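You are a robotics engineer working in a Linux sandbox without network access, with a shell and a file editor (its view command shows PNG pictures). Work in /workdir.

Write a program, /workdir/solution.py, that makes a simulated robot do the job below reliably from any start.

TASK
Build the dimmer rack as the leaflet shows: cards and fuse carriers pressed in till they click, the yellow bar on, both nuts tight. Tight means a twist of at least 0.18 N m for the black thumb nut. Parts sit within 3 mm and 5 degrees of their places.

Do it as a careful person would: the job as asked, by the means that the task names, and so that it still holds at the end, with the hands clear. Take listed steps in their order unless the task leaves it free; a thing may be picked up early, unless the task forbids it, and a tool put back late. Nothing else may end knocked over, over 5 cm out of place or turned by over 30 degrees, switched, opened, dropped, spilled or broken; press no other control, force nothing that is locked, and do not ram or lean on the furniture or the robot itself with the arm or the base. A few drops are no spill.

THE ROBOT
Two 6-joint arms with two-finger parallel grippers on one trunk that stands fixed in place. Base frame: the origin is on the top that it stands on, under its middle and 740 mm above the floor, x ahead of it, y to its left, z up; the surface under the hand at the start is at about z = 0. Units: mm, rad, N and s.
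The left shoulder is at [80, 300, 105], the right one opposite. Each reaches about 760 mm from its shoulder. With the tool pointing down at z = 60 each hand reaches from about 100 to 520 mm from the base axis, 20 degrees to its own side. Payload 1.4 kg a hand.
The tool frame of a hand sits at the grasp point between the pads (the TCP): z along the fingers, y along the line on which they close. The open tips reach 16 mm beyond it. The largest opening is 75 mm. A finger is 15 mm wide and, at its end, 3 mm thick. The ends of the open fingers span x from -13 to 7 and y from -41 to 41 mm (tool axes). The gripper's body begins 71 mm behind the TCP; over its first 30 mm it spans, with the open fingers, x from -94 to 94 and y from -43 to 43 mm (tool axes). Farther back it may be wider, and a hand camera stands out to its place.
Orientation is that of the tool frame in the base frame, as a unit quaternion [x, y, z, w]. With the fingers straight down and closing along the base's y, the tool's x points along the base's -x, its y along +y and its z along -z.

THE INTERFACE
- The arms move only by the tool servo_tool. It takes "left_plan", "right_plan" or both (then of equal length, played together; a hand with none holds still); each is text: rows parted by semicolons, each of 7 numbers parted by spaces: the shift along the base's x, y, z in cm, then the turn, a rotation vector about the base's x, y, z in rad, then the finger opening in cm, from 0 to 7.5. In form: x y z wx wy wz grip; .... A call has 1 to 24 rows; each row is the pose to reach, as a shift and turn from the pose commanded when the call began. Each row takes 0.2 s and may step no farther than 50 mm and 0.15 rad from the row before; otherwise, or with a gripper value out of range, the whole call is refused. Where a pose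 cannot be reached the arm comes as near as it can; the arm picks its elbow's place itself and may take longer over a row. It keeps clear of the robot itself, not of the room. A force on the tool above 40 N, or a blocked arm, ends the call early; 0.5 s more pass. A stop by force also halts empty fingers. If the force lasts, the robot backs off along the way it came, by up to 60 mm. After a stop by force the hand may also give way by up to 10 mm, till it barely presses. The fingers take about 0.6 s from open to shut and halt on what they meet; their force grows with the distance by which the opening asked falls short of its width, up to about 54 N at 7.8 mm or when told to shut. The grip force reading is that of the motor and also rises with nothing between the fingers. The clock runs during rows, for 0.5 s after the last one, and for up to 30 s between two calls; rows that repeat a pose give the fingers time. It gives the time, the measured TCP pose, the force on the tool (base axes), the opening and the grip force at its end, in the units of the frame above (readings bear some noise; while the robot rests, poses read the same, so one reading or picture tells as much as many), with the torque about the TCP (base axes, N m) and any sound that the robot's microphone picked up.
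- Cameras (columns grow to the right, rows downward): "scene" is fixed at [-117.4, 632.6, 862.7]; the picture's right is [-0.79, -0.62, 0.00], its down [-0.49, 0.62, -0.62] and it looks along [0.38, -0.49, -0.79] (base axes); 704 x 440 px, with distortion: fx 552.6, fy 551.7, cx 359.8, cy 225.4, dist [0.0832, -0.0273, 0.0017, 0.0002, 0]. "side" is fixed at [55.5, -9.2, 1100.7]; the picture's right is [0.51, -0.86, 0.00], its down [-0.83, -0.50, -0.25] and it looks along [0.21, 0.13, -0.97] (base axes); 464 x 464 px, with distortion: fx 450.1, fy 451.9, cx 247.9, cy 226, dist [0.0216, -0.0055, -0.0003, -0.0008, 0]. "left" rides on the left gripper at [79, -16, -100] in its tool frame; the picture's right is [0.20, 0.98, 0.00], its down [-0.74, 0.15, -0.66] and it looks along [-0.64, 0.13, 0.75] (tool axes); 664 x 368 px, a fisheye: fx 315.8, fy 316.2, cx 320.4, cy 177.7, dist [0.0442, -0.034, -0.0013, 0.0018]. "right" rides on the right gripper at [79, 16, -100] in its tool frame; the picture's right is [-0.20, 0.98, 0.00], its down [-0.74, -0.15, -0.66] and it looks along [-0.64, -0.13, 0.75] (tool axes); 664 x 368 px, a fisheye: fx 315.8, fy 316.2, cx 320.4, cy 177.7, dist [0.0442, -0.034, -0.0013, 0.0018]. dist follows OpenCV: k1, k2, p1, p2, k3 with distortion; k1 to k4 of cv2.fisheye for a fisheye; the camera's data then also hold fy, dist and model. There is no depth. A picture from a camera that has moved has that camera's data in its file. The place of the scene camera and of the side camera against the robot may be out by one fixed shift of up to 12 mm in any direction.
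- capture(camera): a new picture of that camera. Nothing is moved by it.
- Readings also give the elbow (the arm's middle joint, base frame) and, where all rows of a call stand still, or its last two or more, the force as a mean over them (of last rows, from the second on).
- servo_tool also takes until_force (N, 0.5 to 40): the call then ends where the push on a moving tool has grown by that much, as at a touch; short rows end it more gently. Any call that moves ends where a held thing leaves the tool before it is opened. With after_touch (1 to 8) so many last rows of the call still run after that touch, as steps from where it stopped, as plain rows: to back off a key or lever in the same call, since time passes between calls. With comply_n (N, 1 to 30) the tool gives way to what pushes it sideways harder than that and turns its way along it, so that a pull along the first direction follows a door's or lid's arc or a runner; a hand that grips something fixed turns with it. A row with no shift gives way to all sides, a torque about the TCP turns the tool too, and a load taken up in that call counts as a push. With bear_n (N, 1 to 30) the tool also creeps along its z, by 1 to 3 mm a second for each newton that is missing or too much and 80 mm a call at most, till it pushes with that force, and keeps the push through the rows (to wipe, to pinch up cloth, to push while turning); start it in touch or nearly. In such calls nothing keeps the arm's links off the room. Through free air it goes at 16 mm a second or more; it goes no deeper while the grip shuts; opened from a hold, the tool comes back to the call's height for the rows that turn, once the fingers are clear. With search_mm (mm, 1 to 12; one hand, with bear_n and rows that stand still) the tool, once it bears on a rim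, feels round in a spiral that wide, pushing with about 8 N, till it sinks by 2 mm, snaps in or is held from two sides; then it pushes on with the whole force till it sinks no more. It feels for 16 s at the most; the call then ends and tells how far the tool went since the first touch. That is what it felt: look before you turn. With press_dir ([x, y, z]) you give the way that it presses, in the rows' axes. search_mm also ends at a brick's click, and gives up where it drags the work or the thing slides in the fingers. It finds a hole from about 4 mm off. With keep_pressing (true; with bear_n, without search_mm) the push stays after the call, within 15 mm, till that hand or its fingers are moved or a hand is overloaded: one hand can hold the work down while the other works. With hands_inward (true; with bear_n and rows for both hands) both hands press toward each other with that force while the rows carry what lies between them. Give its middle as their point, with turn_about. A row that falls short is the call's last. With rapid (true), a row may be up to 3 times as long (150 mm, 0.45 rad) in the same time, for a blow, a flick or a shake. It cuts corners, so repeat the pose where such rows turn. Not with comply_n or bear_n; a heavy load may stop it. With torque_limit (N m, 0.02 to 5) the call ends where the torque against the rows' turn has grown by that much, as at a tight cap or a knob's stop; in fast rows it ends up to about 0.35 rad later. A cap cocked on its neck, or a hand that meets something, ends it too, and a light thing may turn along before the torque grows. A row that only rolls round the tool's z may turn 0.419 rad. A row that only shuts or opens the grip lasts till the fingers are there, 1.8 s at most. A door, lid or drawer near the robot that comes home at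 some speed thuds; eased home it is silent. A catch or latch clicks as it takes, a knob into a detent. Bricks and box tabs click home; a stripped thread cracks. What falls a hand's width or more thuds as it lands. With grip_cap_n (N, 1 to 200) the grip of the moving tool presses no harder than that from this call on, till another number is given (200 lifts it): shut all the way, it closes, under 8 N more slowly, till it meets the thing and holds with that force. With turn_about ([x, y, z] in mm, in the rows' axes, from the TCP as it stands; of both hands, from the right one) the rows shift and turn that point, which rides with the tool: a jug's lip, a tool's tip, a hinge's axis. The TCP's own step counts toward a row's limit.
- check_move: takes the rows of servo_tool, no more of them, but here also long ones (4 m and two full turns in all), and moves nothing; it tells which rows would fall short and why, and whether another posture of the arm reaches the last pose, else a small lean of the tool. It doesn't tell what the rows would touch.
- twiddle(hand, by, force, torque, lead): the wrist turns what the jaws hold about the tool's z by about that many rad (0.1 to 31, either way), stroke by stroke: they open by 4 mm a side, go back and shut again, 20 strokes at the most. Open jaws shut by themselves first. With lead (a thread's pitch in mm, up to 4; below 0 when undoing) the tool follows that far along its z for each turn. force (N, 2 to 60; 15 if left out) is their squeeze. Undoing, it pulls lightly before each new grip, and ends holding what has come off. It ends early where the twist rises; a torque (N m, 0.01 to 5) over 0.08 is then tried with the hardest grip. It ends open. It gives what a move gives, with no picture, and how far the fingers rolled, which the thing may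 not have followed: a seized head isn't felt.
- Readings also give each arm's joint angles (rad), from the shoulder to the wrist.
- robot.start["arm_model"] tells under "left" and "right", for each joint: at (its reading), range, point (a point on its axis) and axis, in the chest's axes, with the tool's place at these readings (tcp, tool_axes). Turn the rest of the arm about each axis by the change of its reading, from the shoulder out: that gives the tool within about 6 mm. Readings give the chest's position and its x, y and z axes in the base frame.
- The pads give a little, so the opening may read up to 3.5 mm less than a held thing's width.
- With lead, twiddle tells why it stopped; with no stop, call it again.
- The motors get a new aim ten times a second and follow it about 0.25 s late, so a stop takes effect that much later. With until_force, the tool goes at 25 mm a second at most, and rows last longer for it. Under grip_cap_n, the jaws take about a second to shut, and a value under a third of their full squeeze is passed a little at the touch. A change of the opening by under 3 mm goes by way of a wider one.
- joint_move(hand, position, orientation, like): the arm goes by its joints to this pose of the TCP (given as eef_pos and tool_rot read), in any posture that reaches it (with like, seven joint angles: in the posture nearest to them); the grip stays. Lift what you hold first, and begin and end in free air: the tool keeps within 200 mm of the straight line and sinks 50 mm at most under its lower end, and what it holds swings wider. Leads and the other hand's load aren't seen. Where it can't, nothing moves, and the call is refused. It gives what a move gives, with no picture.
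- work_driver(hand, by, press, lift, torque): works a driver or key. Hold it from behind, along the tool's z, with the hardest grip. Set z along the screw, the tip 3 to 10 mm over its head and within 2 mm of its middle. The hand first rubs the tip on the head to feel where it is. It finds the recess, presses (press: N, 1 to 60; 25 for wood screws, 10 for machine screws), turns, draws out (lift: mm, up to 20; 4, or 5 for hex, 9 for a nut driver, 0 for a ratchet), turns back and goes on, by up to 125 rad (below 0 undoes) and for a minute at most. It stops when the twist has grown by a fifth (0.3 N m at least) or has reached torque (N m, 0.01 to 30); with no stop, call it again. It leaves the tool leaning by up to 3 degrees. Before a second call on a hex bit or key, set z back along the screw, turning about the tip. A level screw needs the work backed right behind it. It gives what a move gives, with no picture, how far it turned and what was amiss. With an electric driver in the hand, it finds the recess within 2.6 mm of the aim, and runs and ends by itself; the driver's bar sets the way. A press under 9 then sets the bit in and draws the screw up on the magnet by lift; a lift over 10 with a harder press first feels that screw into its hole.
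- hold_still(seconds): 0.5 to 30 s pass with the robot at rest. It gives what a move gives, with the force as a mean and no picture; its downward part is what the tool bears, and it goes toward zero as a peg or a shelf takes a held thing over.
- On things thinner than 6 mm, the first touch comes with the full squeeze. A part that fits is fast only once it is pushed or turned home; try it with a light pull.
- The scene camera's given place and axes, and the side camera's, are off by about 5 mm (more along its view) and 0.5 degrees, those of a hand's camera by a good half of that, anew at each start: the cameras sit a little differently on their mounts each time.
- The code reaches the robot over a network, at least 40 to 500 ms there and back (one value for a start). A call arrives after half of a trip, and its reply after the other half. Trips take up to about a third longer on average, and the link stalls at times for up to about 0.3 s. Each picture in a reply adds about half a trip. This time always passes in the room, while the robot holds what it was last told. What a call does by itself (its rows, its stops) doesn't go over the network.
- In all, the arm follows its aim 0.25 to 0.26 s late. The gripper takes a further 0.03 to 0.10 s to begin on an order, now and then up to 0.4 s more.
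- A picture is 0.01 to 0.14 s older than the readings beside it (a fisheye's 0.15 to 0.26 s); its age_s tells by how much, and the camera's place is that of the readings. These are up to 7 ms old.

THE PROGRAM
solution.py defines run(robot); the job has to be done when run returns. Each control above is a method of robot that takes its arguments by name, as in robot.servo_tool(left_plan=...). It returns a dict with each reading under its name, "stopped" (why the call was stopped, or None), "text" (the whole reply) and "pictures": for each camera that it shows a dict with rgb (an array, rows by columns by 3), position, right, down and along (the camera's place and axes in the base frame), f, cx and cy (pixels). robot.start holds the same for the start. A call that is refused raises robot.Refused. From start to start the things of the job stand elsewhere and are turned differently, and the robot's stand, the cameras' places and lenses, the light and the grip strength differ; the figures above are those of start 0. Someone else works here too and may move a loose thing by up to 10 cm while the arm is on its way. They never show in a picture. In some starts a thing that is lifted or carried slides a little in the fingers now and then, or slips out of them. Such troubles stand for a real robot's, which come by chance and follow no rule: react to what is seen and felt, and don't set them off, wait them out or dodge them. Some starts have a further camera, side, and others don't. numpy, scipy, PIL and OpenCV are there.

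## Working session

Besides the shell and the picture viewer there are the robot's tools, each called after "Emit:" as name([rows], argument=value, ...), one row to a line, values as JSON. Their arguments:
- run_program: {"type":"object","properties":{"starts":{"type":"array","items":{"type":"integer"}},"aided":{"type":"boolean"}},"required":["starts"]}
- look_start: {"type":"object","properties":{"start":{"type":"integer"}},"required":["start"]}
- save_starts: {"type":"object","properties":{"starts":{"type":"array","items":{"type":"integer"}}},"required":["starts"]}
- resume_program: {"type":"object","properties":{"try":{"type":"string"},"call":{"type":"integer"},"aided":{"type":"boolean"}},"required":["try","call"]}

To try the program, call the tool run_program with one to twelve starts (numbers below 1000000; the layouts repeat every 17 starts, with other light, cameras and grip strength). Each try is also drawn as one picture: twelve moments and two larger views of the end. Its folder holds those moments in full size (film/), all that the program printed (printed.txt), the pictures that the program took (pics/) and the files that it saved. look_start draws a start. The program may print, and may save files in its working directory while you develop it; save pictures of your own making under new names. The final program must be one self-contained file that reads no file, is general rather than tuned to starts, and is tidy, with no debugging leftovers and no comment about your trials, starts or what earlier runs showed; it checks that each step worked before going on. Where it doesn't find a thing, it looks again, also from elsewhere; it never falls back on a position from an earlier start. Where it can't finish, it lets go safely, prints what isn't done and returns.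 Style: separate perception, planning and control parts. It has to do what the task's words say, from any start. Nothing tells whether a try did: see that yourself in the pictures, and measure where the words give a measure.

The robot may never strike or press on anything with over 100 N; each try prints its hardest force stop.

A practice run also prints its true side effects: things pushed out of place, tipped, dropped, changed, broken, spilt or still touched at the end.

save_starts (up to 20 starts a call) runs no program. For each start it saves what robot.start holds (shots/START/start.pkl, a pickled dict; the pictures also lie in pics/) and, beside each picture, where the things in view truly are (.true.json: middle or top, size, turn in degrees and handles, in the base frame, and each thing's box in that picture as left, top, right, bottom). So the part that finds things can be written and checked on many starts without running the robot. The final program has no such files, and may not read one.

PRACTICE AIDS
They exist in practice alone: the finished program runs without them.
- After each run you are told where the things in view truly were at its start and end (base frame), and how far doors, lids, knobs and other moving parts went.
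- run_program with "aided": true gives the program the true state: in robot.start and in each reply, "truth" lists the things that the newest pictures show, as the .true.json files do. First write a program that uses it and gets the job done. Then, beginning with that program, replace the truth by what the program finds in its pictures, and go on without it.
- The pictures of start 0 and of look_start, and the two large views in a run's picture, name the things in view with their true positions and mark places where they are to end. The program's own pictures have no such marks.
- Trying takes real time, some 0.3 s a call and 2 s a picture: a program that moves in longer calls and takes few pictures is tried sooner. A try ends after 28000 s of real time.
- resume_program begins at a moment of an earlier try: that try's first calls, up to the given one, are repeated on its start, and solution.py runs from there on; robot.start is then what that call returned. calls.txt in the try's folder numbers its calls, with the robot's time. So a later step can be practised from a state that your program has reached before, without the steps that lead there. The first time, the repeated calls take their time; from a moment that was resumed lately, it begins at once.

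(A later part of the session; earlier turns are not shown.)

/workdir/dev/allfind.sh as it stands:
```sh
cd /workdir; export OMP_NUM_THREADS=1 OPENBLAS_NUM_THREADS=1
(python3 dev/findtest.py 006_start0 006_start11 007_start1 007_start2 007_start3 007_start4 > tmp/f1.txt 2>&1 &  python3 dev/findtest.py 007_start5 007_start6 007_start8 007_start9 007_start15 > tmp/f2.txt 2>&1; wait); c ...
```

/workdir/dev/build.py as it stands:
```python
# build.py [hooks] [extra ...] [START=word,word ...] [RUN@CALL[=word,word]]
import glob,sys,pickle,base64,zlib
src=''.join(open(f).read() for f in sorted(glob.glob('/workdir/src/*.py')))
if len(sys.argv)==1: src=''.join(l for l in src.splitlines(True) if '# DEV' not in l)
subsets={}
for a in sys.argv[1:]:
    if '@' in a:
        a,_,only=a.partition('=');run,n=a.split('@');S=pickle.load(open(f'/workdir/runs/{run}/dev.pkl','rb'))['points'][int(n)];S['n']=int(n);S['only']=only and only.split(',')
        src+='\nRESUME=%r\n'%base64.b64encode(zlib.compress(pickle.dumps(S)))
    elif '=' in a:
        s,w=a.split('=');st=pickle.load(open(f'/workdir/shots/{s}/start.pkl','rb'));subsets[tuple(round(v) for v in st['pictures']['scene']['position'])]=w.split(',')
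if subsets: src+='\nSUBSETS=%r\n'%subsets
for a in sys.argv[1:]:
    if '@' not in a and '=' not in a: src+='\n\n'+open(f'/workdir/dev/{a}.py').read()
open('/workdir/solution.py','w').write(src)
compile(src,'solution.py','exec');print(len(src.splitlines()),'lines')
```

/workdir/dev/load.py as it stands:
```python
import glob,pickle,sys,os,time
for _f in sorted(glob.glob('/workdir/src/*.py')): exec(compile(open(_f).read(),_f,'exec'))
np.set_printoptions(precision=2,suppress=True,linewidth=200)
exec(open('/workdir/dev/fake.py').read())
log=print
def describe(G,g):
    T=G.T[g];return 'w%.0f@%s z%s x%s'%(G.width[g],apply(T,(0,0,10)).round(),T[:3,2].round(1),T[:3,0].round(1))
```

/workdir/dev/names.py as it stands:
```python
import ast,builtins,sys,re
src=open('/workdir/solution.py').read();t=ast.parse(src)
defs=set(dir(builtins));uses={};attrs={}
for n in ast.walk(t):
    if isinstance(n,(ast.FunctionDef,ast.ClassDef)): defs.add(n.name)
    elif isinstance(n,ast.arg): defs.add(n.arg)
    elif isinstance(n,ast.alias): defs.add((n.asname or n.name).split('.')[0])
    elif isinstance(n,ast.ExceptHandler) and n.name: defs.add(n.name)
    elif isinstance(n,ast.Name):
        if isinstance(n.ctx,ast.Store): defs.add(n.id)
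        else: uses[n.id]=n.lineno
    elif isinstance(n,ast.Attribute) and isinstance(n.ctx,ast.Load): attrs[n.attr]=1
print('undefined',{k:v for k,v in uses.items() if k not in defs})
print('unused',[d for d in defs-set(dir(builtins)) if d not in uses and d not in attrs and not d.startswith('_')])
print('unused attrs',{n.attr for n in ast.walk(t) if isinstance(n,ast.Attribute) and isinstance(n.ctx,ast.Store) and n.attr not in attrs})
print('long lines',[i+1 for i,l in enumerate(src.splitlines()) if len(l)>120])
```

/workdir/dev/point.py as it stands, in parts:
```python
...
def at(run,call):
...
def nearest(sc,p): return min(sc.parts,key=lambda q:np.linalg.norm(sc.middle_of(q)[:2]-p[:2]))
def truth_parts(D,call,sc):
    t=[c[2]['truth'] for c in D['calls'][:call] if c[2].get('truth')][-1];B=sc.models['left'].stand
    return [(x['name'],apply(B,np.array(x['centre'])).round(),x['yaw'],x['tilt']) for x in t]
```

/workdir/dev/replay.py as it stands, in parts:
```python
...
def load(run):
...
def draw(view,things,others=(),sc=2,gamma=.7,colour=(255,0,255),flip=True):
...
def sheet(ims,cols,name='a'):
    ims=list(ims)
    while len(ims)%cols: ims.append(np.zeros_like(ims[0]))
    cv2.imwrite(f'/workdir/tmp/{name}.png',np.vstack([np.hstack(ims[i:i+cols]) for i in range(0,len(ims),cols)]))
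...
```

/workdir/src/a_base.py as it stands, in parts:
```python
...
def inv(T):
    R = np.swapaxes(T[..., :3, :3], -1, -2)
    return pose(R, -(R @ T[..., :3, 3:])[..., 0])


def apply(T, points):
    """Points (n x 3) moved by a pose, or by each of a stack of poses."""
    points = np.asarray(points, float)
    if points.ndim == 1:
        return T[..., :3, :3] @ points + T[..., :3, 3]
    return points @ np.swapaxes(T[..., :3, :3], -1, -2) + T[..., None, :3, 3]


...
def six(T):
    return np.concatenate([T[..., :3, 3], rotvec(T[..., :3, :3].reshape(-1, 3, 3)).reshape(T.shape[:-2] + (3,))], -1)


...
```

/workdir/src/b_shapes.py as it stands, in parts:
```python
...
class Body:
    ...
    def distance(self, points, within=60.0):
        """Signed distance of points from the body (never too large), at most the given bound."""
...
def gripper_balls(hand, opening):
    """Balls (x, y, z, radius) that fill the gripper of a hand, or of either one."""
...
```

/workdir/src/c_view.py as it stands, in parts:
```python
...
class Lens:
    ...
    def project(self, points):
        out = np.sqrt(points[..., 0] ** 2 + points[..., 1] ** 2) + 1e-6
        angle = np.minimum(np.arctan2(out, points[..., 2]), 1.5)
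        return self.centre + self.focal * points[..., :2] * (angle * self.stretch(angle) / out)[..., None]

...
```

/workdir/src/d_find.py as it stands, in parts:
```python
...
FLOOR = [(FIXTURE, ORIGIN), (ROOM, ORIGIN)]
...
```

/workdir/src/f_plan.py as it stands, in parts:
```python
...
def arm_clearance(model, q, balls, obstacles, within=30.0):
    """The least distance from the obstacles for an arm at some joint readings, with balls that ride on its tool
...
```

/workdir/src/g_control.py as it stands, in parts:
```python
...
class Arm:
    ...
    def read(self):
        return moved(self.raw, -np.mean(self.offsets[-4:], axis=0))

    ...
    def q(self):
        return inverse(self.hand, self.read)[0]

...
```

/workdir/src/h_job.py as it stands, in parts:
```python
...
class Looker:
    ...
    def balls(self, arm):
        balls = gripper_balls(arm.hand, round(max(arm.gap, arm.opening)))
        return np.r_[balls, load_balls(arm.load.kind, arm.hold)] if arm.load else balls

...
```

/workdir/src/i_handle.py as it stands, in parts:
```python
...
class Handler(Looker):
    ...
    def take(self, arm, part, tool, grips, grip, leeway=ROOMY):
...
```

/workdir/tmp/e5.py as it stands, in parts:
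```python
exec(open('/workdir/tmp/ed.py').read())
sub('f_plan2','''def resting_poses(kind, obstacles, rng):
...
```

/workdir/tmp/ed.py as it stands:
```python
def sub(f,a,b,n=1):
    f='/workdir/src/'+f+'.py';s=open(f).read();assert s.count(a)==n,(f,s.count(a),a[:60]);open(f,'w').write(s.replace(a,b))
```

```bash
cd /workdir; cat > tmp/s36.py <<'E'
exec(open('/workdir/dev/point.py').read())
job,sc,D=at('022_start36',263)
print('leaflet',six(sc.leaflet[0][1]),[t for t in truth_parts(D,263,sc) if 'leaf' in t[0] or 'triac' in t[0]])
L=sc.arms['left'];part=nearest(sc,np.array([141,215]))
print(part.T)
for n in (207,270,271,285):
    L.take(D['calls'][n-1][2]);T=L.tool;balls=gripper_balls('left',59);P=apply(T,balls[:,:3])
    print(n,T[:3,3],'z',T[:3,2],'x',T[:3,0],L.q)
    for name,(b,B) in [('fix',FLOOR[0]),('room',FLOOR[1]),('leaf',sc.leaflet[0]),('card',(part.body,part.T))]:
        d=b.distance(apply(inv(B),P))-balls[:,3];k=d.argmin();print('    ',name,d[k].round(1),balls[k],P[k])
    print('    arm',arm_clearance(L.model,L.q[None],balls[:1],sc.leaflet))
E
python3 tmp/s36.py; sed -n 164,184p src/b_shapes.py
```

```text
leaflet [294.95  72.45   0.     0.     0.     0.06] [('triac card', array([-29.,  25.,  72.]), -90.0, 0), ('triac card', array([-30., -35.,  73.]), -90.0, 1), ('triac card', array([139., 207.,  19.]), 148.0, 92), ('leaflet', array([289.,  63., 133.]), -87.0, 0)]
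[[ -0.05   0.05   1.    91.38]
 [  1.    -0.03   0.05 212.81]
 [  0.03   1.    -0.05  21.72]
 [  0.     0.     0.     1.  ]]
207 [182.36 228.78  39.15] z [ 0.31  0.05 -0.95] x [-0.95 -0.04 -0.32] [-0.15  0.84 -0.6   1.02  0.13 -0.16]
     fix 26.0 [ -44.    0. -108.   34.] [190.06 225.17 155.46]
     room 23.1 [  5.02 -31.    12.5    1.5 ] [183.1  198.26  24.65]
     leaf 13.4 [ -5.39 -31.    12.5    1.5 ] [192.97 198.65  27.95]
     card 5.7 [  5.02 -31.    12.5    1.5 ] [183.1  198.26  24.65]
    arm [14.13]
270 [183.68 226.58  42.58] z [ 0.3   0.04 -0.95] x [-0.95 -0.04 -0.3 ] [-0.15  0.86 -0.67  1.07  0.13 -0.16]
     fix 26.0 [ -44.    0. -108.   34.] [192.8  223.42 158.8 ]
     room 26.0 [ -44.    0. -108.   34.] [192.8  223.42 158.8 ]
     leaf 14.6 [ -5.39 -31.    12.5    1.5 ] [194.09 196.38  31.37]
     card 8.4 [ 5.06 31.16  8.3   1.66] [179.89 257.87  34.1 ]
    arm [15.1]
271 [190.7  225.62  40.09] z [ 0.33  0.03 -0.94] x [-0.94 -0.04 -0.33] [-0.15  0.87 -0.66  1.03  0.12 -0.15]
     fix 26.0 [ -44.    0. -108.   34.] [196.99 223.5  156.52]
     room 24.5 [  5.02 -31.    12.5    1.5 ] [191.46 194.91  26.  ]
     leaf 7.7 [ -5.39 -31.    12.5    1.5 ] [201.29 195.29  29.41]
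     card 7.1 [ 5.02 31.   12.5   1.5 ] [188.62 256.83  27.28]
    arm [7.7]
285 [183.21 226.01  36.67] z [ 0.28  0.04 -0.96] x [-0.96 -0.03 -0.28] [-0.15  0.9  -0.7   1.09  0.12 -0.15]
     fix 26.0 [ -44.    0. -108.   34.] [195.12 223.43 152.66]
     room 21.0 [  5.02 -31.    12.5    1.5 ] [183.13 195.35  22.45]
     leaf 11.8 [-5.39 31.   12.5   1.5 ] [190.67 257.6   27.02]
     card 6.0 [  4.79 -31.85  -0.62   2.35] [179.71 194.03  35.09]
    arm [11.82]


def card_solids(colour, *components):
    """A card upright: x along its plate, y out of its solder side, z up from the end of its connector."""
    return [box((-50, 50), (-0.9, 0.9), (8, 78), PCB),
            box((-36, 12), (-1.2, 1.2), (0, 8), GOLD),
            box((-56, 56), (-13, 13), (78, 80), colour),
            box(*zip(HANDLE - HANDLE_HALF, HANDLE + HANDLE_HALF), colour),
            *(box(x, (-height, -0.9), z, tint, traced=False) for x, z, height, tint in components)]


FIXTURE = Body(fixture_solids(), edge_step=6.0)
ROOM = Body([box((-425, 425), (-600, 600), (-200, 0), MAT, traced=False),
             box((425, 900), (-1200, 1200), (-200, 1500), ANY, traced=False),
             box((-1200, 900), (-1200, -600), (-200, 1500), ANY, traced=False),
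             box((-425, 425), (610, 1400), (-200, 120), ANY, traced=False),
             box((130, 425), (610, 1400), (0, 280), ANY, traced=False),
             box((-1200, -495), (-600, -470), (-200, 1500), ANY, traced=False)])
LEAFLET = Body([Solid([(x, y, z) for y in (-210, 210) for x, z in ((-96, 0), (96, 0), (96, 265))],
                      ANY, traced=False)])
SHAPES = {
```

```bash
cd /workdir; cat > tmp/s36.py <<'E'
exec(open('/workdir/dev/replay.py').read())
sc,views,D=load('022_start36')
print([t for v in views[:8] for t in v.truth if t['name']=='leaflet'][:1])
L=sc.leaflet[0][1];ims=[]
for n in (61,62,63,64,76,79):
    v=views[n];v.camera=v.camera0
    im=draw(v,[],sc=1.4,flip=False)
    pts=np.r_[[(-96,y,0) for y in range(-210,211,6)],[(-96+192*s,y,265*s) for y in (-210,210) for s in np.linspace(0,1,50)]]
    P=apply(inv(v.camera)@L,pts)
    for p in v.lens.project(P[P[:,2]>10]): cv2.circle(im,tuple(int(x) for x in (p+.5)*1.4),1,(255,0,255),-1)
    ims.append(im[::-1,::-1].copy())
sheet(ims,2)
E
python3 tmp/s36.py
```

```text
[{'name': 'leaflet', 'centre': [668.0, 88.0, 133.0], 'size': [420.0, 193.0, 265.0], 'yaw': -86.0, 'tilt': 0, 'foot_top_z': [0.0, 265.0]}]
```

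View /workdir/tmp/a.png

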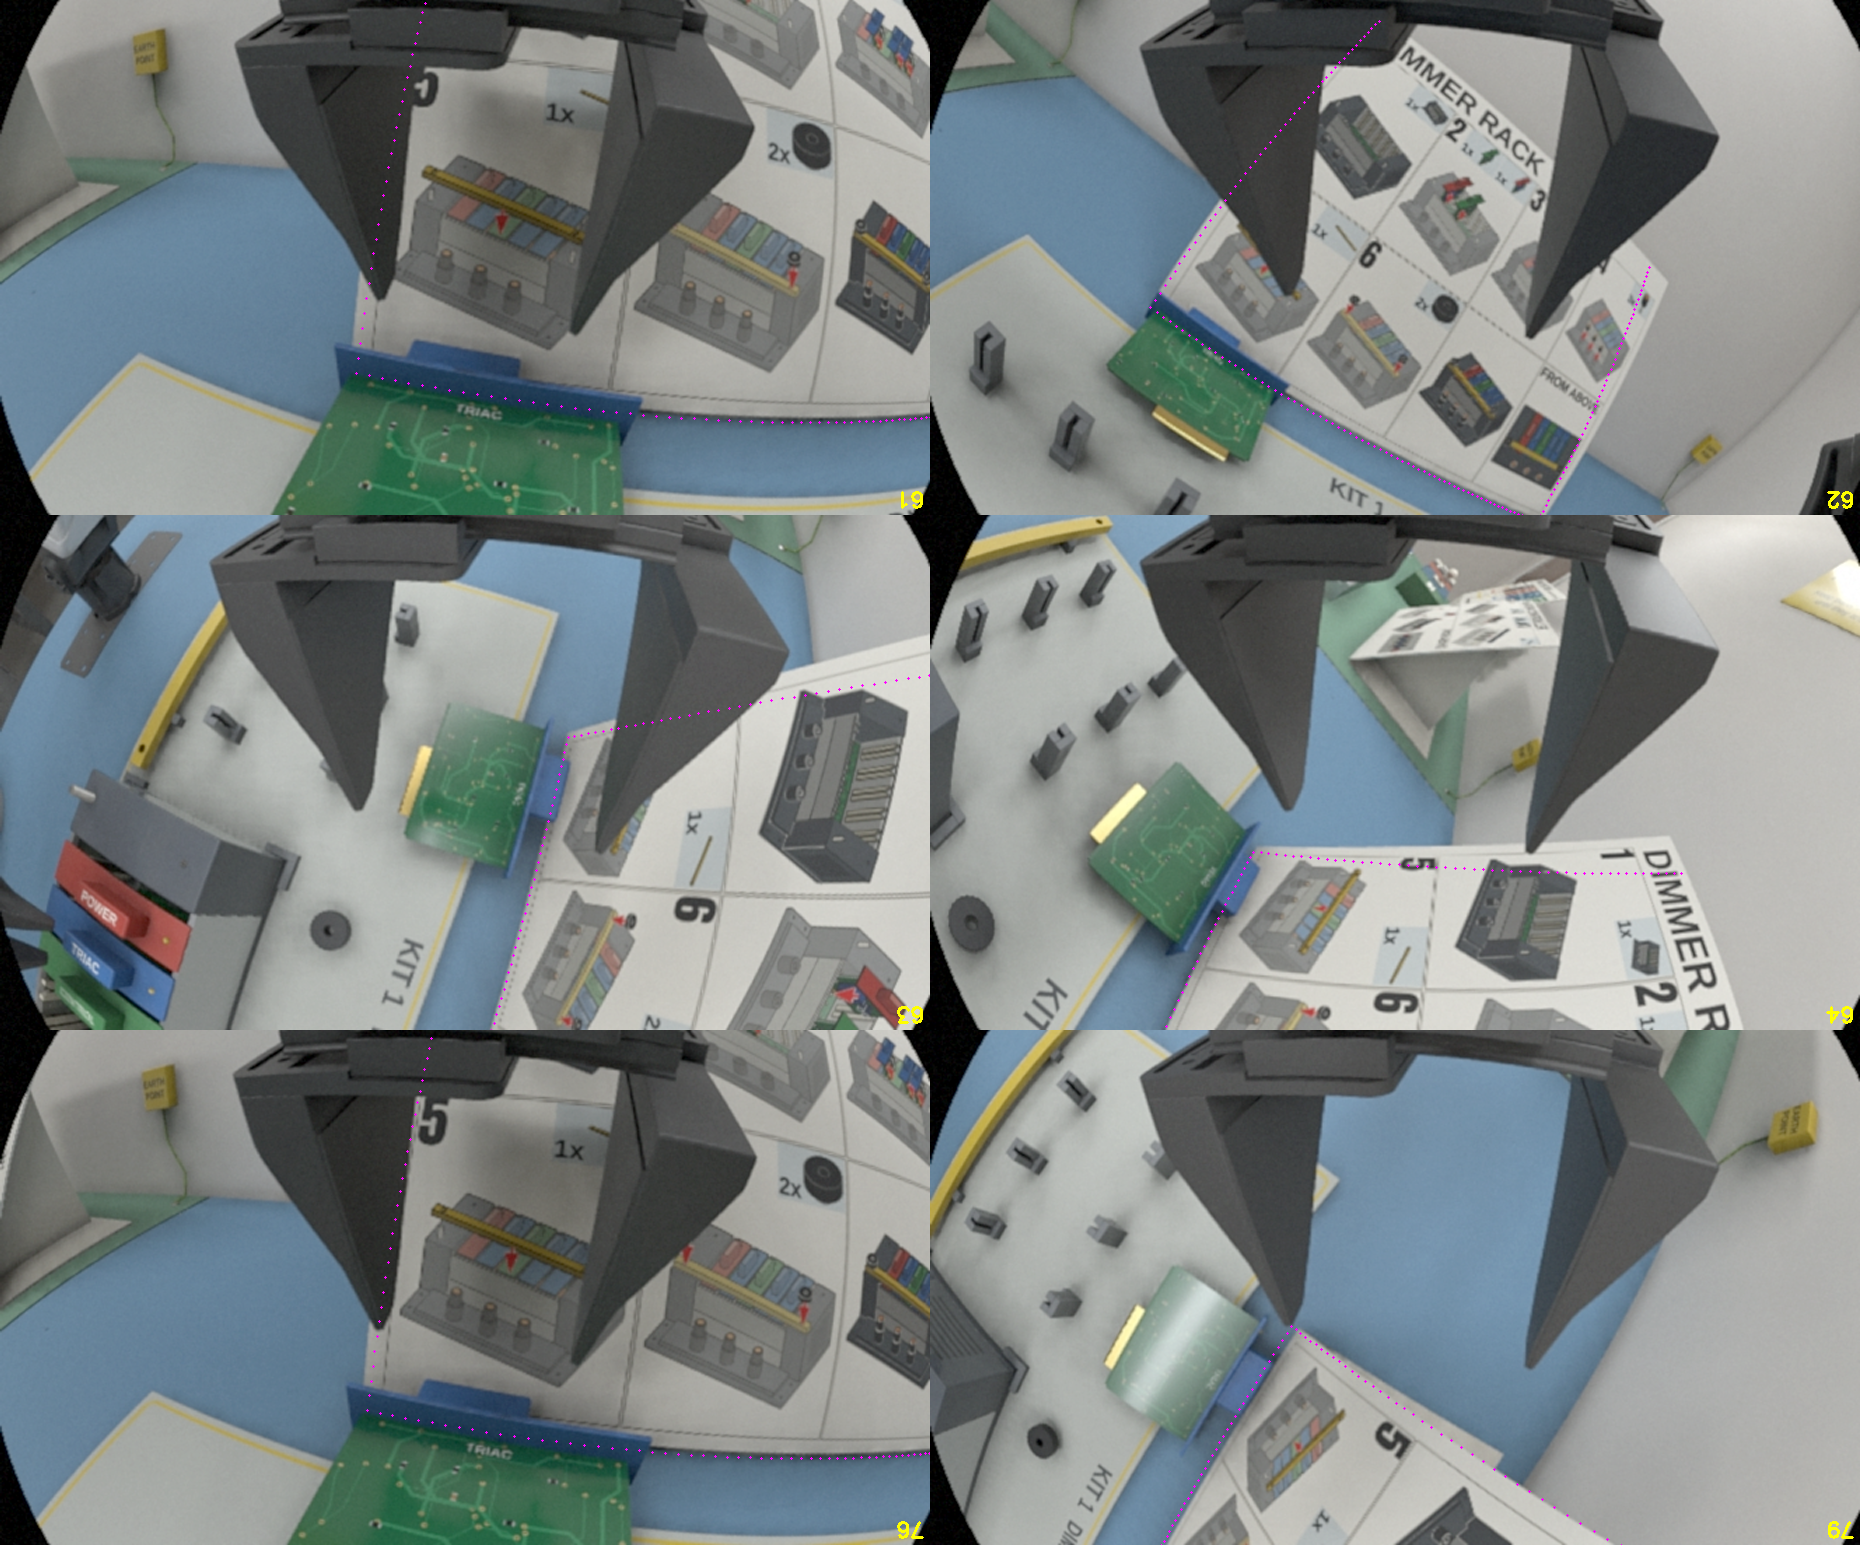

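```bash
cd /workdir; cat > tmp/s36.py <<'E'
exec(open('/workdir/dev/replay.py').read())
sc,views,D=load('022_start36')
L=sc.leaflet[0][1];ims=[]
for n in (62,63,64,79):
    v=views[n];v.camera=v.camera0
    im=draw(v,[],sc=1.4,flip=False)
    pts=np.r_[[(-96,y,0) for y in range(-210,211,6)],[(38,y,265) for y in range(-210,211,6)],[(-96+134*s,y,265*s) for y in (-210,210) for s in np.linspace(0,1,50)],[(96,y,0) for y in (-210,210)]]
    P=apply(inv(v.camera)@L,pts)
    for p in v.lens.project(P[P[:,2]>10]): cv2.circle(im,tuple(int(x) for x in (p+.5)*1.4),1,(255,0,255),-1)
    ims.append(im[::-1,::-1].copy())
sheet(ims,2)
E
python3 tmp/s36.py
```

```text
(no output)
```

View /workdir/tmp/a.png

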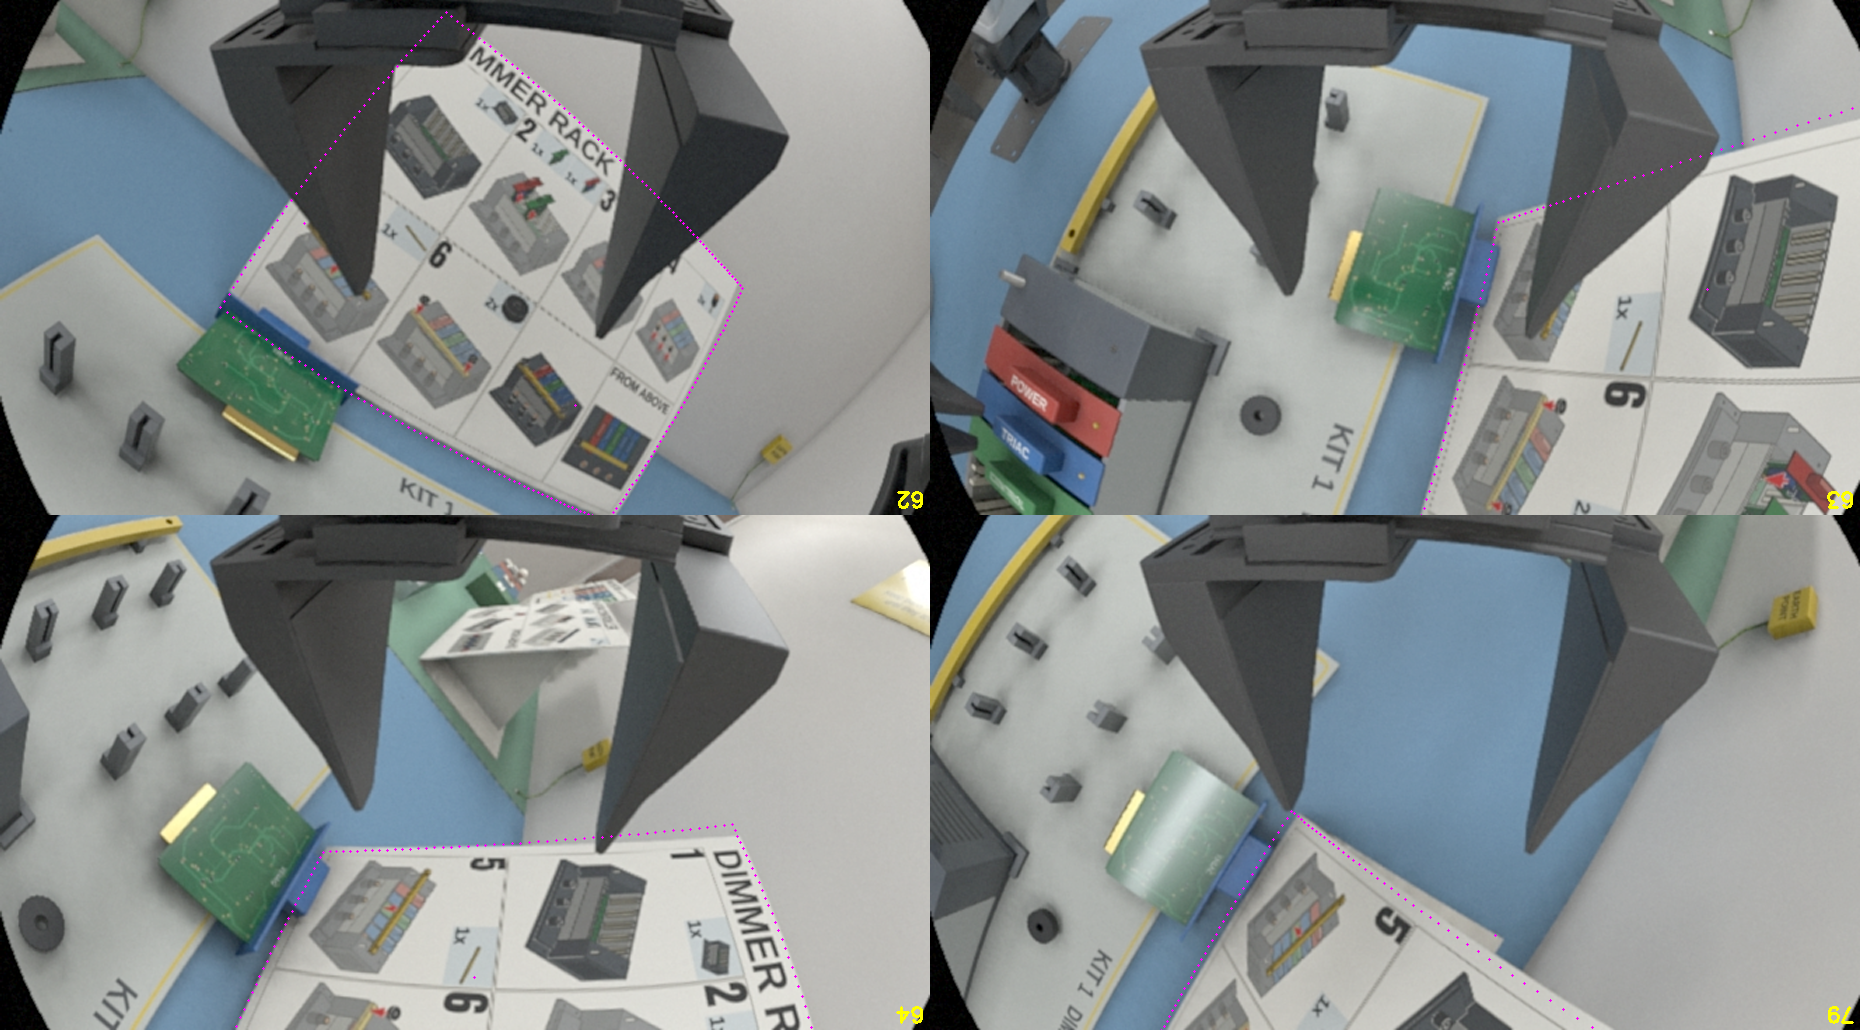

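```bash
cd /workdir; cat > tmp/e1.py <<'E'
exec(open('/workdir/tmp/ed.py').read())
sub('b_shapes','((-96, 0), (96, 0), (96, 265))]','((-97, 0), (96, 0), (96, 265), (41, 265))]')
E
python3 tmp/e1.py; cat dev/dry.py dev/fake.py dev/load.py
```

```text
# dry.py RUN [noclick]: plays the job from the first checkpoint with a robot that only follows its rows
exec(open('/workdir/dev/point.py').read());import traceback,types
def log(*a):
    if any(w in str(a[0]) for w in('route','TROUBLE','drag','confirm')): print(*a)
D=pickle.load(open(f'/workdir/runs/{sys.argv[1]}/dev.pkl','rb'));job,sc,D=at(sys.argv[1],min(D['points']))
Scene.look=lambda s,h:types.SimpleNamespace(hand=h,sighting=True)
Scene.locate=lambda *a:True;Scene.strays=lambda *a:[];Looker.note=lambda *a:None
W={};_take=Handler.take
def take(s,arm,part,tool,grips,grip,*a): W[arm.hand]=grips.width[grip]-.5;_take(s,arm,part,tool,grips,grip,*a)
Handler.take=take
_stroke=Fitter.stroke
def stroke(s,arm,*a): W[arm.hand]=25;r=_stroke(s,arm,*a);return r[0],r[1],True
Fitter.stroke=stroke
_t=Arm.take
def t(s,r): _t(s,r);s.gap=max(s.gap,W.get(s.hand,0))
Arm.take=t
_p=Arm.push
def p(s,f): s.clicks+=f>=12 and(len(sys.argv)<3 or not s.load);s.aim=s.read;return False
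Arm.push=p;Fitter.tighten=lambda *a:True
_c=Fitter.confirm
def c(s,part,place,T,v): return _c(s,part,place,place.T if part.kind=='nut' and part.place else T,v)
Fitter.confirm=c
for step in STEPS:
    if not job.finish(step): break
job.wind_up();print(time.process_time())
# a robot that only follows its rows, to test the planning offline
import pickle
class Fake:
    class Refused(Exception): pass
    def __init__(s,start):
        s.start=pickle.load(open(f'/workdir/shots/{start}/start.pkl','rb'));s.T={h:pose(Rotation.from_quat(s.start[h+'_tool_rot']).as_matrix(),s.start[h+'_eef_pos']) for h in HANDS};s.gap={h:75. for h in HANDS};s.n=0
    def rep(s):
        r={'stopped':None,'text':''}
        for h in HANDS: r.update({h+'_tool_rot':Rotation.from_matrix(s.T[h][:3,:3]).as_quat(),h+'_eef_pos':s.T[h][:3,3],h+'_finger_gap':s.gap[h],h+'_force':[0,0,0],h+'_ft_torque':[0,0,0]})
        return r
    def servo_tool(s,**kw):
        for h in HANDS:
            if h+'_plan' in kw:
                R=np.array([[float(x) for x in r.split()] for r in kw[h+'_plan'].split(';')]);assert len(R)<=24;s.n+=len(R)
                P=pose(rot(R[:,3:6])@s.T[h][:3,:3],s.T[h][:3,3]+R[:,:3]*10);d,a=gap_between(np.r_[[s.T[h]],P[:-1]],P);assert d.max()<=50 and a.max()<=.15,(d,a)
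                s.T[h]=P[-1];s.gap[h]=R[-1,6]*10
        return s.rep()
    def capture(s,camera):
        C=s.T[camera]@MOUNT[camera];p=dict(s.start['pictures'][camera]);p.update(right=C[:3,0],down=C[:3,1],along=C[:3,2],position=C[:3,3]);return {'pictures':{camera:p}}
import glob,pickle,sys,os,time
for _f in sorted(glob.glob('/workdir/src/*.py')): exec(compile(open(_f).read(),_f,'exec'))
np.set_printoptions(precision=2,suppress=True,linewidth=200)
exec(open('/workdir/dev/fake.py').read())
log=print
def describe(G,g):
    T=G.T[g];return 'w%.0f@%s z%s x%s'%(G.width[g],apply(T,(0,0,10)).round(),T[:3,2].round(1),T[:3,0].round(1))
```

```bash
cd /workdir; export OMP_NUM_THREADS=1 OPENBLAS_NUM_THREADS=1; ls runs | grep "022_\|020_start\(1\|3\|7\|8\|10\)$" | xargs -P2 -I{} sh -c 'python3 dev/dry.py {} > tmp/dry_{}.txt 2>&1'; for f in tmp/dry_0*.txt; do echo $f $(grep -c route $f) $(grep -c TROUBLE $f) $(grep -c drag $f) $(tail -2 $f | cut -c1-100); done
```

```text
tmp/dry_020_start1.txt 30 0 0 The rack is built. 36.972104236
tmp/dry_020_start10.txt 19 0 0 ^^^^^^^^^^^^ AttributeError: 'types.SimpleNamespace' object has no attribute 'stances'
tmp/dry_020_start3.txt 27 0 0 The rack is built. 36.474105624
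tmp/dry_020_start7.txt 27 0 0 The rack is built. 40.258059501
tmp/dry_020_start8.txt 29 0 0 The rack is built. 50.950324674
tmp/dry_022_start34.txt 27 0 0 The rack is built. 36.64613781
tmp/dry_022_start36.txt 27 0 0 The rack is built. 39.077263316
tmp/dry_022_start38.txt 28 0 0 The rack is built. 29.033094318
tmp/dry_022_start39.txt 29 0 0 The rack is built. 40.185967281
tmp/dry_022_start40.txt 28 0 0 The rack is built. 38.063045997
tmp/dry_022_start43.txt 28 0 0 The rack is built. 35.258159977
tmp/dry_022_start45.txt 31 0 0 The rack is built. 32.66817619
tmp/dry_022_start46.txt 28 0 0 The rack is built. 35.017224623
tmp/dry_022_start47.txt 31 0 0 The rack is built. 36.980806032
tmp/dry_022_start48.txt 26 0 0 The rack is built. 41.023045499
tmp/dry_022_start49.txt 34 0 0 The rack is built. 44.203005952
tmp/dry_022_start50.txt 30 0 0 The rack is built. 36.397958647
```

```bash
cd /workdir; tail -22 tmp/dry_020_start10.txt | cut -c1-160 | grep -v "\^\^"; bash dev/allfind.sh; grep -v "     r \|TAKEN" tmp/f.txt | cut -c1-150
```

```text
  File "/workdir/src/k_job.py", line 108, in finish
    turns, troubles = turns - 1, troubles - (not self.attempt(self.advance, self.unfinished(step)))
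  File "/workdir/src/k_job.py", line 94, in attempt
    action(*arguments)
  File "/workdir/src/k_job.py", line 88, in advance
    self.fetch(places)
  File "/workdir/src/k_job.py", line 69, in fetch
    self.search(missing[0])
  File "/workdir/src/h_job.py", line 138, in search
    scene.find_missing(self.gather(sight, count, arms), low, high)
  File "/workdir/src/e_scene.py", line 124, in find_missing
    place_view(view, self.models)
  File "/workdir/src/d_calib.py", line 83, in place_view
    q, gap = view.stances[view.hand]
AttributeError: 'types.SimpleNamespace' object has no attribute 'stances'
== 006_start0 cpu 0.9 17.0
   leaflet [285.77  34.38] -5.2 (array([285.,  44., 133.]), -96.0)
== 006_start11 cpu 0.9 18.1
   leaflet [295.61  31.46] 4.4 (array([293.,  32., 133.]), -87.0)
== 007_start1 cpu 0.9 17.2
   leaflet [281.62 -91.28] -1.9 (array([281., -93., 133.]), -91.0)
== 007_start2 cpu 0.9 17.0
   leaflet [296.46  76.18] 2.2 (array([293.,  73., 133.]), -86.0)
== 007_start3 cpu 0.9 17.1
   leaflet [282.34  86.91] -3.5 (array([281.,  85., 133.]), -93.0)
== 007_start4 cpu 0.8 16.9
   leaflet [278.63 -68.71] -2.1 (array([277., -60., 133.]), -93.0)
== 007_start5 cpu 0.9 27.8
   leaflet [288.72 -78.74] 4.6 (array([286., -71., 133.]), -86.0)
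   MISS fuse carrier [ -23. -148.   16.] 90 [172.  88.]
== 007_start6 cpu 0.9 17.9
   leaflet [283.02  16.64] -3.5 (array([279.,  18., 133.]), -94.0)
== 007_start8 cpu 0.9 17.6
   leaflet [300.25  36.37] 1.5 (array([300.,  40., 133.]), -90.0)
== 007_start9 cpu 0.9 17.9
   leaflet [284.67 -29.9 ] 2.6 (array([283., -30., 133.]), -85.0)
== 007_start15 cpu 0.9 16.6
   leaflet [ 294.14 -105.8 ] 2.6 (array([ 294., -108.,  133.]), -87.0)
```

```bash
cd /workdir; python3 dev/build.py; python3 dev/names.py; grep -n '.\{121,\}' src/*.py | grep -v '# DEV'
```

```text
2598 lines
undefined {}
unused []
unused attrs set()
long lines [460, 686, 984, 1225, 1243, 1445, 1474, 1505, 1548, 1629, 1685, 1693, 1695, 1732, 1857]
src/c_view.py:39:COLOUR_SHARES = np.array([0.25, 0.25, 0.15, 0.1, 0.03, 0.02, 0.02, 0.08, 0.02, 0.01, 0.01, 0.01, 0.02, 0.01], np.float32)
src/c_view.py:265:        size = (np.maximum(facing - GRAZING, 0) / (1 - GRAZING) * skin.areas[((eyes - skin.middle) @ skin.sides.T).argmax(axis=1)]
src/d_find.py:134:    mark, sideways = np.array(MARKS[kind][1], float), axis_turn(2, np.arange(12) * math.pi / 6) @ axis_turn(0, math.pi / 2)
src/e_scene.py:174:        weighed = [support(part.kind, part.T[None], [Evidence(view, FLOOR + self.loose([part]))])[:, 0] for part in near]
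src/f_plan.py:10:LINK_BALLS = np.array([(0, 0.62, 42), (0, 0.8, 42), (0, 1.0, 50), (1, 0.2, 46), (1, 0.4, 42), (1, 0.6, 42), (1, 0.8, 42),
src/f_plan2.py:42:    sites.append((HANDLE + 7 * EZ, EX, 2 * HANDLE_HALF[0], -EZ, np.r_[fan(-130, -90), fan(90, 130)], (3, 6), 1.0, False))
src/f_plan2.py:71:        return grips.some(grips.clear(2.5, pose(p=[(0, 0, 3), (2, 0, 1), (-2, 0, 1)])) & grips.clear(FINGER_PLAY, WAY_IN))
src/f_plan2.py:102:        return Grips(self.kind, np.r_[self.T, [T]], np.r_[self.width, width], np.r_[self.cost, 0], np.r_[self.fits, fits])
src/f_plan2.py:145:            for way, gap, extra in zip(ways, width + np.repeat([play, -1.0], 4), (0, 0, back / 25, back / 12, 0, 0, 0, 2)):
src/f_plan2.py:226:        give_q, take_q = (models[hand].joints(T @ ends[:, 0])[0] for hand, T in ((giver, give_tool), (taker, take_tool)))
src/f_plan2.py:282:    fits = {hand: Choices(models[hand], grips, place.T[None], fit_costs, obstacles, 0.0, place.leeway) for hand in HANDS}
src/f_plan2.py:290:            onward = np.minimum(fits[hand].by_grip, grips.cost + HANDOVER_COST + fits[other_hand(hand)].by_grip.min() + 1)
src/f_plan2.py:292:        for costs in ({h: np.where(np.isfinite(starts[h]), 0, np.inf) for h in HANDS}, dict.fromkeys(HANDS, grips.cost)):
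src/f_plan2.py:329:    swept = (points + np.multiply.outer(slides, (0.3, 0.65, 1.0, 1.2)).swapaxes(1, 2)[:, :, None]).reshape(len(slides), -1, 3)
src/g_control.py:98:        corner = np.clip(0.8 - (heading[2:] * heading[:-2]).sum(axis=1), 0, 1) * heading[2:].any(axis=1) * heading[:-2].any(axis=1)
```

```bash
cd /workdir; sed -n 1,165p src/b_shapes.py; sed -n 80,170p src/d_calib.py
```

```text
# =====================================================================================
# Shapes of the kit, the bench and the robot, as unions of convex solids.
# The world frame lies on the bench under the middle of the kitting board, x ahead, z up.
# =====================================================================================

BOARD, MAT, GREY, BLACK, BLUE, RED, GREEN, PCB, YELLOW, GOLD, ORANGE, PINK, METAL, HOLE, ANY = range(15)


class Solid:
    """A convex solid. Its corners give its faces and edges; the top face may have a colour of its own."""

    def __init__(self, corners, colour, top=None, round_=False, traced=True):
        self.corners, self.traced = np.asarray(corners, float), traced
        planes = ConvexHull(self.corners).equations
        self.planes = planes[np.sort(np.unique(planes.round(4) + 0.0, axis=0, return_index=True)[1])]
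        self.on_face = np.abs(self.corners @ self.planes[:, :3].T + self.planes[:, 3]).T < 1e-3
        self.colours = np.where(self.planes[:, 2] > 0.99, colour if top is None else top, colour)
        self.edges = []
        for i, j in zip(*np.where(np.triu(self.on_face.astype(int) @ self.on_face.T, 1) == 2)):
            a, b = self.corners[self.on_face[i] & self.on_face[j]]
            smooth = round_ and self.planes[i, :3] @ self.planes[j, :3] > 0.8
            self.edges.append((a, b, self.planes[i, :3], self.planes[j, :3], smooth))

    def surface(self, step, rng):
        """Points spread over the faces: place, normal, colour and the area that each stands for."""
        rows = []
        for plane, on, colour in zip(self.planes, self.on_face, self.colours):
            corners = self.corners[on]
            along = max((corners[k] - corners[k - 1] for k in range(len(corners))), key=np.linalg.norm)
            along = min((b - a for a, b, n1, n2, _ in self.edges if max(n1 @ plane[:3], n2 @ plane[:3]) > 0.999),
                        key=lambda edge: -abs(unit(edge) @ along))
            axes = frame(plane[:3], along)
            flat = corners @ axes
            low, size = flat.min(axis=0), np.ptp(flat, axis=0)
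            counts = np.maximum(np.round(size[:2] / step), 1).astype(int)
            grid = (np.stack(np.meshgrid(*map(np.arange, counts)), -1).reshape(-1, 2)
                    + rng.uniform(0.15, 0.85, (counts.prod(), 2)))
            points = (low + np.c_[grid * size[:2] / counts, np.zeros(len(grid))]) @ axes.T
            inside = (points @ self.planes[:, :3].T + self.planes[:, 3]).max(axis=1) < 1e-2
            rows += [(*p, *plane[:3], colour, size[0] * size[1] / len(grid)) for p in points[inside]]
        return rows


def box(x, y, z, colour, **more):
    return Solid([(a, b, c) for a in x for b in y for c in z], colour, **more)


def cylinder(x, y, radius, z, colour, sides=16, **more):
    angles = np.arange(sides) * 2 * math.pi / sides
    radius *= 2 / (1 + math.cos(math.pi / sides))
    return Solid([(x + radius * math.cos(a), y + radius * math.sin(a), c) for a in angles for c in z],
                 colour, round_=True, **more)


class Body:
    """A rigid thing: its solids, points along its edges, and rays and distances against it."""

    def __init__(self, solids, edge_step=4.0):
        self.solids = solids
        self.planes = np.concatenate([s.planes for s in solids]).astype(np.float32)
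        self.colours = np.concatenate([s.colours for s in solids])
        self.first = np.cumsum([0] + [len(s.planes) for s in solids])
        self.low = np.array([s.corners.min(axis=0) for s in solids])
        self.high = np.array([s.corners.max(axis=0) for s in solids])
        self.corners = np.concatenate([s.corners for s in solids])
        self.middle = (self.low.min(axis=0) + self.high.max(axis=0)) / 2
        self.radius = np.linalg.norm(self.corners - self.middle, axis=1).max()
        rows = np.zeros((0, 13))
        for a, b, n1, n2, smooth in (edge for s in solids if s.traced for edge in s.edges):
            count = max(int(round(np.linalg.norm(b - a) / edge_step)), 1)
            points = a + np.outer((np.arange(count) + 0.5) / count, b - a)
            rows = np.r_[rows, np.c_[points, np.tile(np.r_[unit(b - a), n1, n2, smooth], (count, 1))]]
        rows = rows[self.distance(rows[:, :3] + 0.2 * (rows[:, 6:9] + rows[:, 9:12]), 2.0) > 0]
        self.edge, self.tangent, self.smooth = rows[:, :3], rows[:, 3:6], rows[:, 12] > 0
        self.sides = rows[:, 6:12].reshape(-1, 2, 3)

    def distance(self, points, within=60.0):
        """Signed distance of points from the body (never too large), at most the given bound."""
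        flat = np.asarray(points, np.float32).reshape(-1, 3)
        best = np.full(len(flat), within, np.float32)
        if len(flat):
            x, y, z = np.ascontiguousarray(flat.T)
            low, high = self.low - within, self.high + within
            for k in np.where(((low < flat.max(axis=0)) & (high > flat.min(axis=0))).all(axis=1))[0]:
                near = np.flatnonzero((z < high[k, 2]) & (y > low[k, 1]) & (y < high[k, 1])
                                      & (x > low[k, 0]) & (x < high[k, 0]) & (z > low[k, 2]))
                planes = self.planes[self.first[k]:self.first[k + 1]]
                outside = planes[:, :3] @ flat[near].T + planes[:, 3:]
                if len(planes) == 6:
                    depth = np.linalg.norm(np.maximum(outside, 0), axis=0) + np.minimum(outside.max(axis=0), 0)
                else:
                    depth = outside.max(axis=0)
                best[near] = np.minimum(best[near], depth)
        return best.reshape(np.shape(points)[:-1])

    def cast(self, origin, rays):
        """How far unit rays from one point go till they meet the body, and which face they meet."""
        depth, face = np.full(len(rays), np.inf), np.zeros(len(rays), int)
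        rays = np.asarray(rays, np.float32)
        to_solid = (self.low + self.high) / 2 - origin
        spare = (to_solid ** 2).sum(axis=1) - ((self.high - self.low) ** 2).sum(axis=1) / 4
        aimed = to_solid.astype(np.float32) @ rays.T > np.where(spare > 0, np.sqrt(abs(spare)), -np.inf)[:, None]
        for k in np.where(aimed.any(axis=1))[0]:
            near = np.flatnonzero(aimed[k])
            planes = self.planes[self.first[k]:self.first[k + 1]]
            slope = planes[:, :3] @ rays[near].T + 1e-12
            reach = -(planes[:, :3] @ origin + planes[:, 3])[:, None] / slope
            entry = np.where(slope < 0, reach, -np.inf)
            enters = entry.max(axis=0)
            hit = (enters > 0) & (enters < np.where(slope > 0, reach, np.inf).min(axis=0)) & (enters < depth[near])
            depth[near[hit]], face[near[hit]] = enters[hit], self.first[k] + entry[:, hit].argmax(axis=0)
        return depth, face


class Skin:
    """Points on the outside of a body, and the area that each shows when seen from each of many sides."""

    def __init__(self, body, step, keep=None):
        rng = np.random.default_rng(0)
        rows = np.array([row for solid in body.solids for row in solid.surface(step, rng)])
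        rows = rows[body.distance(rows[:, :3] + 0.3 * rows[:, 3:6], 2.0) > 0]
        rows = np.float32(rows if keep is None else rows[keep(rows[:, :3], rows[:, 3:6], rows[:, 7])])
        self.points, self.normals, self.colours = rows[:, :3], rows[:, 3:6], rows[:, 6].astype(np.int32)
        height, around = np.linspace(-0.995, 0.995, 200), np.arange(200) * 2.39996
        self.sides = np.c_[np.sqrt(1 - height ** 2)[:, None] * np.c_[np.cos(around), np.sin(around)], height]
        eyes = body.middle + 2000 * self.sides
        self.middle, self.areas = body.middle, rows[:, 7] * np.array(
            [body.cast(eye, unit(self.points + 0.3 * self.normals - eye))[0]
             > np.linalg.norm(self.points - eye, axis=1) - 2 for eye in eyes])


SLOT_X, SLOT_Y, SEAT_Z = -24.0, (60.0, 30.0, 0.0, -30.0, -60.0), 22.0
RACK_TOP, GUIDE_TOP = 102.5, 100.0
STUDS, STUD_TOP = ((-68.0, 104.5), (-68.0, -104.5)), 123.0
SOCKETS, SOCKET_TOP = ((-112.0, 50.0), (-112.0, 0.0), (-112.0, -50.0)), 52.0
BOARD_TOP = 8.0
HANDLE, HANDLE_HALF = np.array([10.0, 0.0, 90.0]), np.array([21.7, 5.6, 10.0])


def fixture_solids():
    """The kitting board with its holders, and the rack's case on it."""
    solids = [box((-150, 150), (-380, 380), (0, BOARD_TOP), BLACK, top=BOARD),
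              box((-132, 32), (-120, 120), (BOARD_TOP, 19), GREY),
              box((-130, -80), (-100, 100), (18, 28), GREY),
              box((-80, -76), (-80, 80), (18, GUIDE_TOP), GREY, top=METAL),
              box((28, 32), (-80, 80), (18, GUIDE_TOP), GREY, top=METAL),
              box((-76, 28), (-80, 80), (18, 20), PCB, traced=False)]
    for side in (1, -1):
        solids.append(box((-80, 32), (79.5 * side, 120 * side), (18, RACK_TOP), GREY))
        for x in ((-139, -112), (13, 39)):
            solids.append(box(x, (101 * side, 127 * side), (BOARD_TOP, 14), GREY, traced=False))
    solids += [cylinder(x, y, 2.8, (RACK_TOP, STUD_TOP), METAL, sides=12) for x, y in STUDS]
    solids += [cylinder(x, y, 10.2, (28, SOCKET_TOP), BLACK) for x, y in SOCKETS]
    solids += [box(x, (y + side * 4, y + side * 8), (20, GUIDE_TOP), METAL)
               for y in SLOT_Y for side in (1, -1) for x in ((-76, -70.5), (22.5, 28))]
    solids += [box((x - 6, x + 6), (y - 6.6, y + 6.6), (BOARD_TOP, 44), GREY)
               for y in (310, 250, 190, -190, -250) for x in (45, -55)]
    solids += [box((-134, -106), (y - 4, y + 4), (BOARD_TOP, 22), GREY, traced=False) for y in (182, 322)]
    solids += [cylinder(-115, y, 11, (BOARD_TOP, 32), PINK) for y in (-265, -305, -345)]
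    solids += [cylinder(-115, y, 2.5, (BOARD_TOP, 20), GREY, sides=8, traced=False) for y in (-165, -220)]
    return solids



def place_view(view, models):
    """Sets the view's camera from the arm's model and its own sighting, and the robot's parts in it."""
    q, gap = view.stances[view.hand]
    model = models[view.hand]
    view.camera = model.tool(q) @ model.mount
    if view.sighting:
        seen, information = view.sighting
        misfit = six(seen @ inv(view.camera))
        view.camera = small(np.linalg.solve(information + slack_at(view.camera), information @ misfit)) @ view.camera
    other = other_hand(view.hand)
    view.robot_parts = (gripper_things(view.camera @ inv(model.mount), gap) + model.things(q, gap)[4:6]
                        + models[other].things(*view.stances[other]) + [(STAND, model.base)])


def sight_fixture(view, others, reaches):
    """Measures the camera's pose against the fixture's edges. Gives the share of them that was found."""
    spring = spring_at(view.camera[:3, 3], 2.0 * reaches[0], 0.006 * reaches[0])
    T, share, information = fit_pose(FIXTURE, ORIGIN, [view], [(ROOM, ORIGIN)] + others, reaches, spring)
    view.sighting = (inv(T) @ view.camera, information) if share > 0.25 else None
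    return share


def sighting_row(view):
    seen, information = view.sighting
    return view.stances[view.hand][0], seen, loosened(information, slack_at(seen))


def sight_fingers(views, model):
    """Measures the camera's seat against the open fingers, in a picture from which the background is washed out."""
    washed = View(np.uint8(np.sort([v.rgb for v in views], axis=0)[len(views) // 2:].mean(axis=0)),
                  views[0].lens, model.hand, None)
    washed.white, washed.camera = views[0].white, model.mount
    spring = spring_at(model.mount[:3, 3], 5.0, 0.004)
    T, share, information = fit_pose(OPEN_FINGERS, ORIGIN, [washed], [], (12, 8, 5, 3, 2), spring)
    if share > 0.25:
        model.finger_sighting = (inv(T) @ washed.camera, loosened(information, spring_at(np.zeros(3), 0.3, 0.01)))
    return share


def board_white(views):
    """The colour that the lit board has for one camera."""
    samples = []
    for view in views:
        rays = view.lens.cell_rays[::4, ::4].reshape(-1, 3) @ view.camera[:3, :3].T
        colour = cast([(FIXTURE, ORIGIN)] + view.robot_parts, view.camera[:3, 3], rays)[1]
        samples.append(view.rgb[::8, ::8].reshape(-1, 3)[colour == BOARD] + 1.0)
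    samples = np.concatenate(samples)
    plain = samples[(abs(np.log(samples[:, 2] / samples[:, 0])) < 0.3)
                    & (abs(np.log(samples[:, 1] ** 2 / samples[:, 0] / samples[:, 2])) < 0.3)]
    low, high = np.percentile(plain[:, 1], (55, 90))
    return np.median(plain[(plain[:, 1] >= low) & (plain[:, 1] <= high)], axis=0)


def search_fixture(views, models, rng):
    """Finds the fixture by its colours, and with it the wrists' largest errors."""
    on_mat = Body(FIXTURE.solids + [box((-240, 200), (-480, 480), (-1, 0), MAT, traced=False)], edge_step=500.0)
    skin = Skin(on_mat, 30.0, lambda points, normals, areas: (areas > 300) & (normals[:, 2] > -0.5))
    clues = [Evidence(view, []) for view in views]
    for clue in clues:
        clue.fits = ndimage.uniform_filter(np.clip(clue.fits - clue.explained, -2.5, 2.5), (3, 3, 1))
        clue.explained[:] = 0

    def unknowns(states, hand):
        x = np.zeros((len(states), len(ArmModel.SPREAD)))
        x[:, [0, 1, 2, 9, 10, 11]] = states[:, 3:9] if hand == "left" else states[:, 9:15]
        return x

    def placement(states):
        return pose(axis_turn(2, states[:, 2]), np.c_[states[:, :2], np.zeros(len(states))])

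    def score(states):
        return sum(clue.weigh(skin, inv(models[v.hand].camera(v.stances[v.hand][0], unknowns(states, v.hand)))
                              @ placement(states))[0] for v, clue in zip(views, clues))

    guesses = np.array([(x, y, turn) + (0.0,) * 12 for x in range(-120, 121, 30) for y in range(-300, 301, 30)
                        for turn in (-0.2, 0.0, 0.2)])
    spread = np.r_[12, 12, 0.03, [5, 5, 5, 0.02, 0.02, 0.02] * 2]
    rounds = [(4, 40, 1.0)] * 3 + [(1, 80, size) for size in (1.0, 0.7, 0.7, 0.5, 0.5, 0.3, 0.3, 0.2, 0.2)]
    best = evolve(score, guesses, np.add, spread, rounds, rng)[0][:1]
    for hand, model in models.items():
        model.stand = inv(placement(best)[0]) @ model.stand
        model.adopt(unknowns(best, hand)[0])
```

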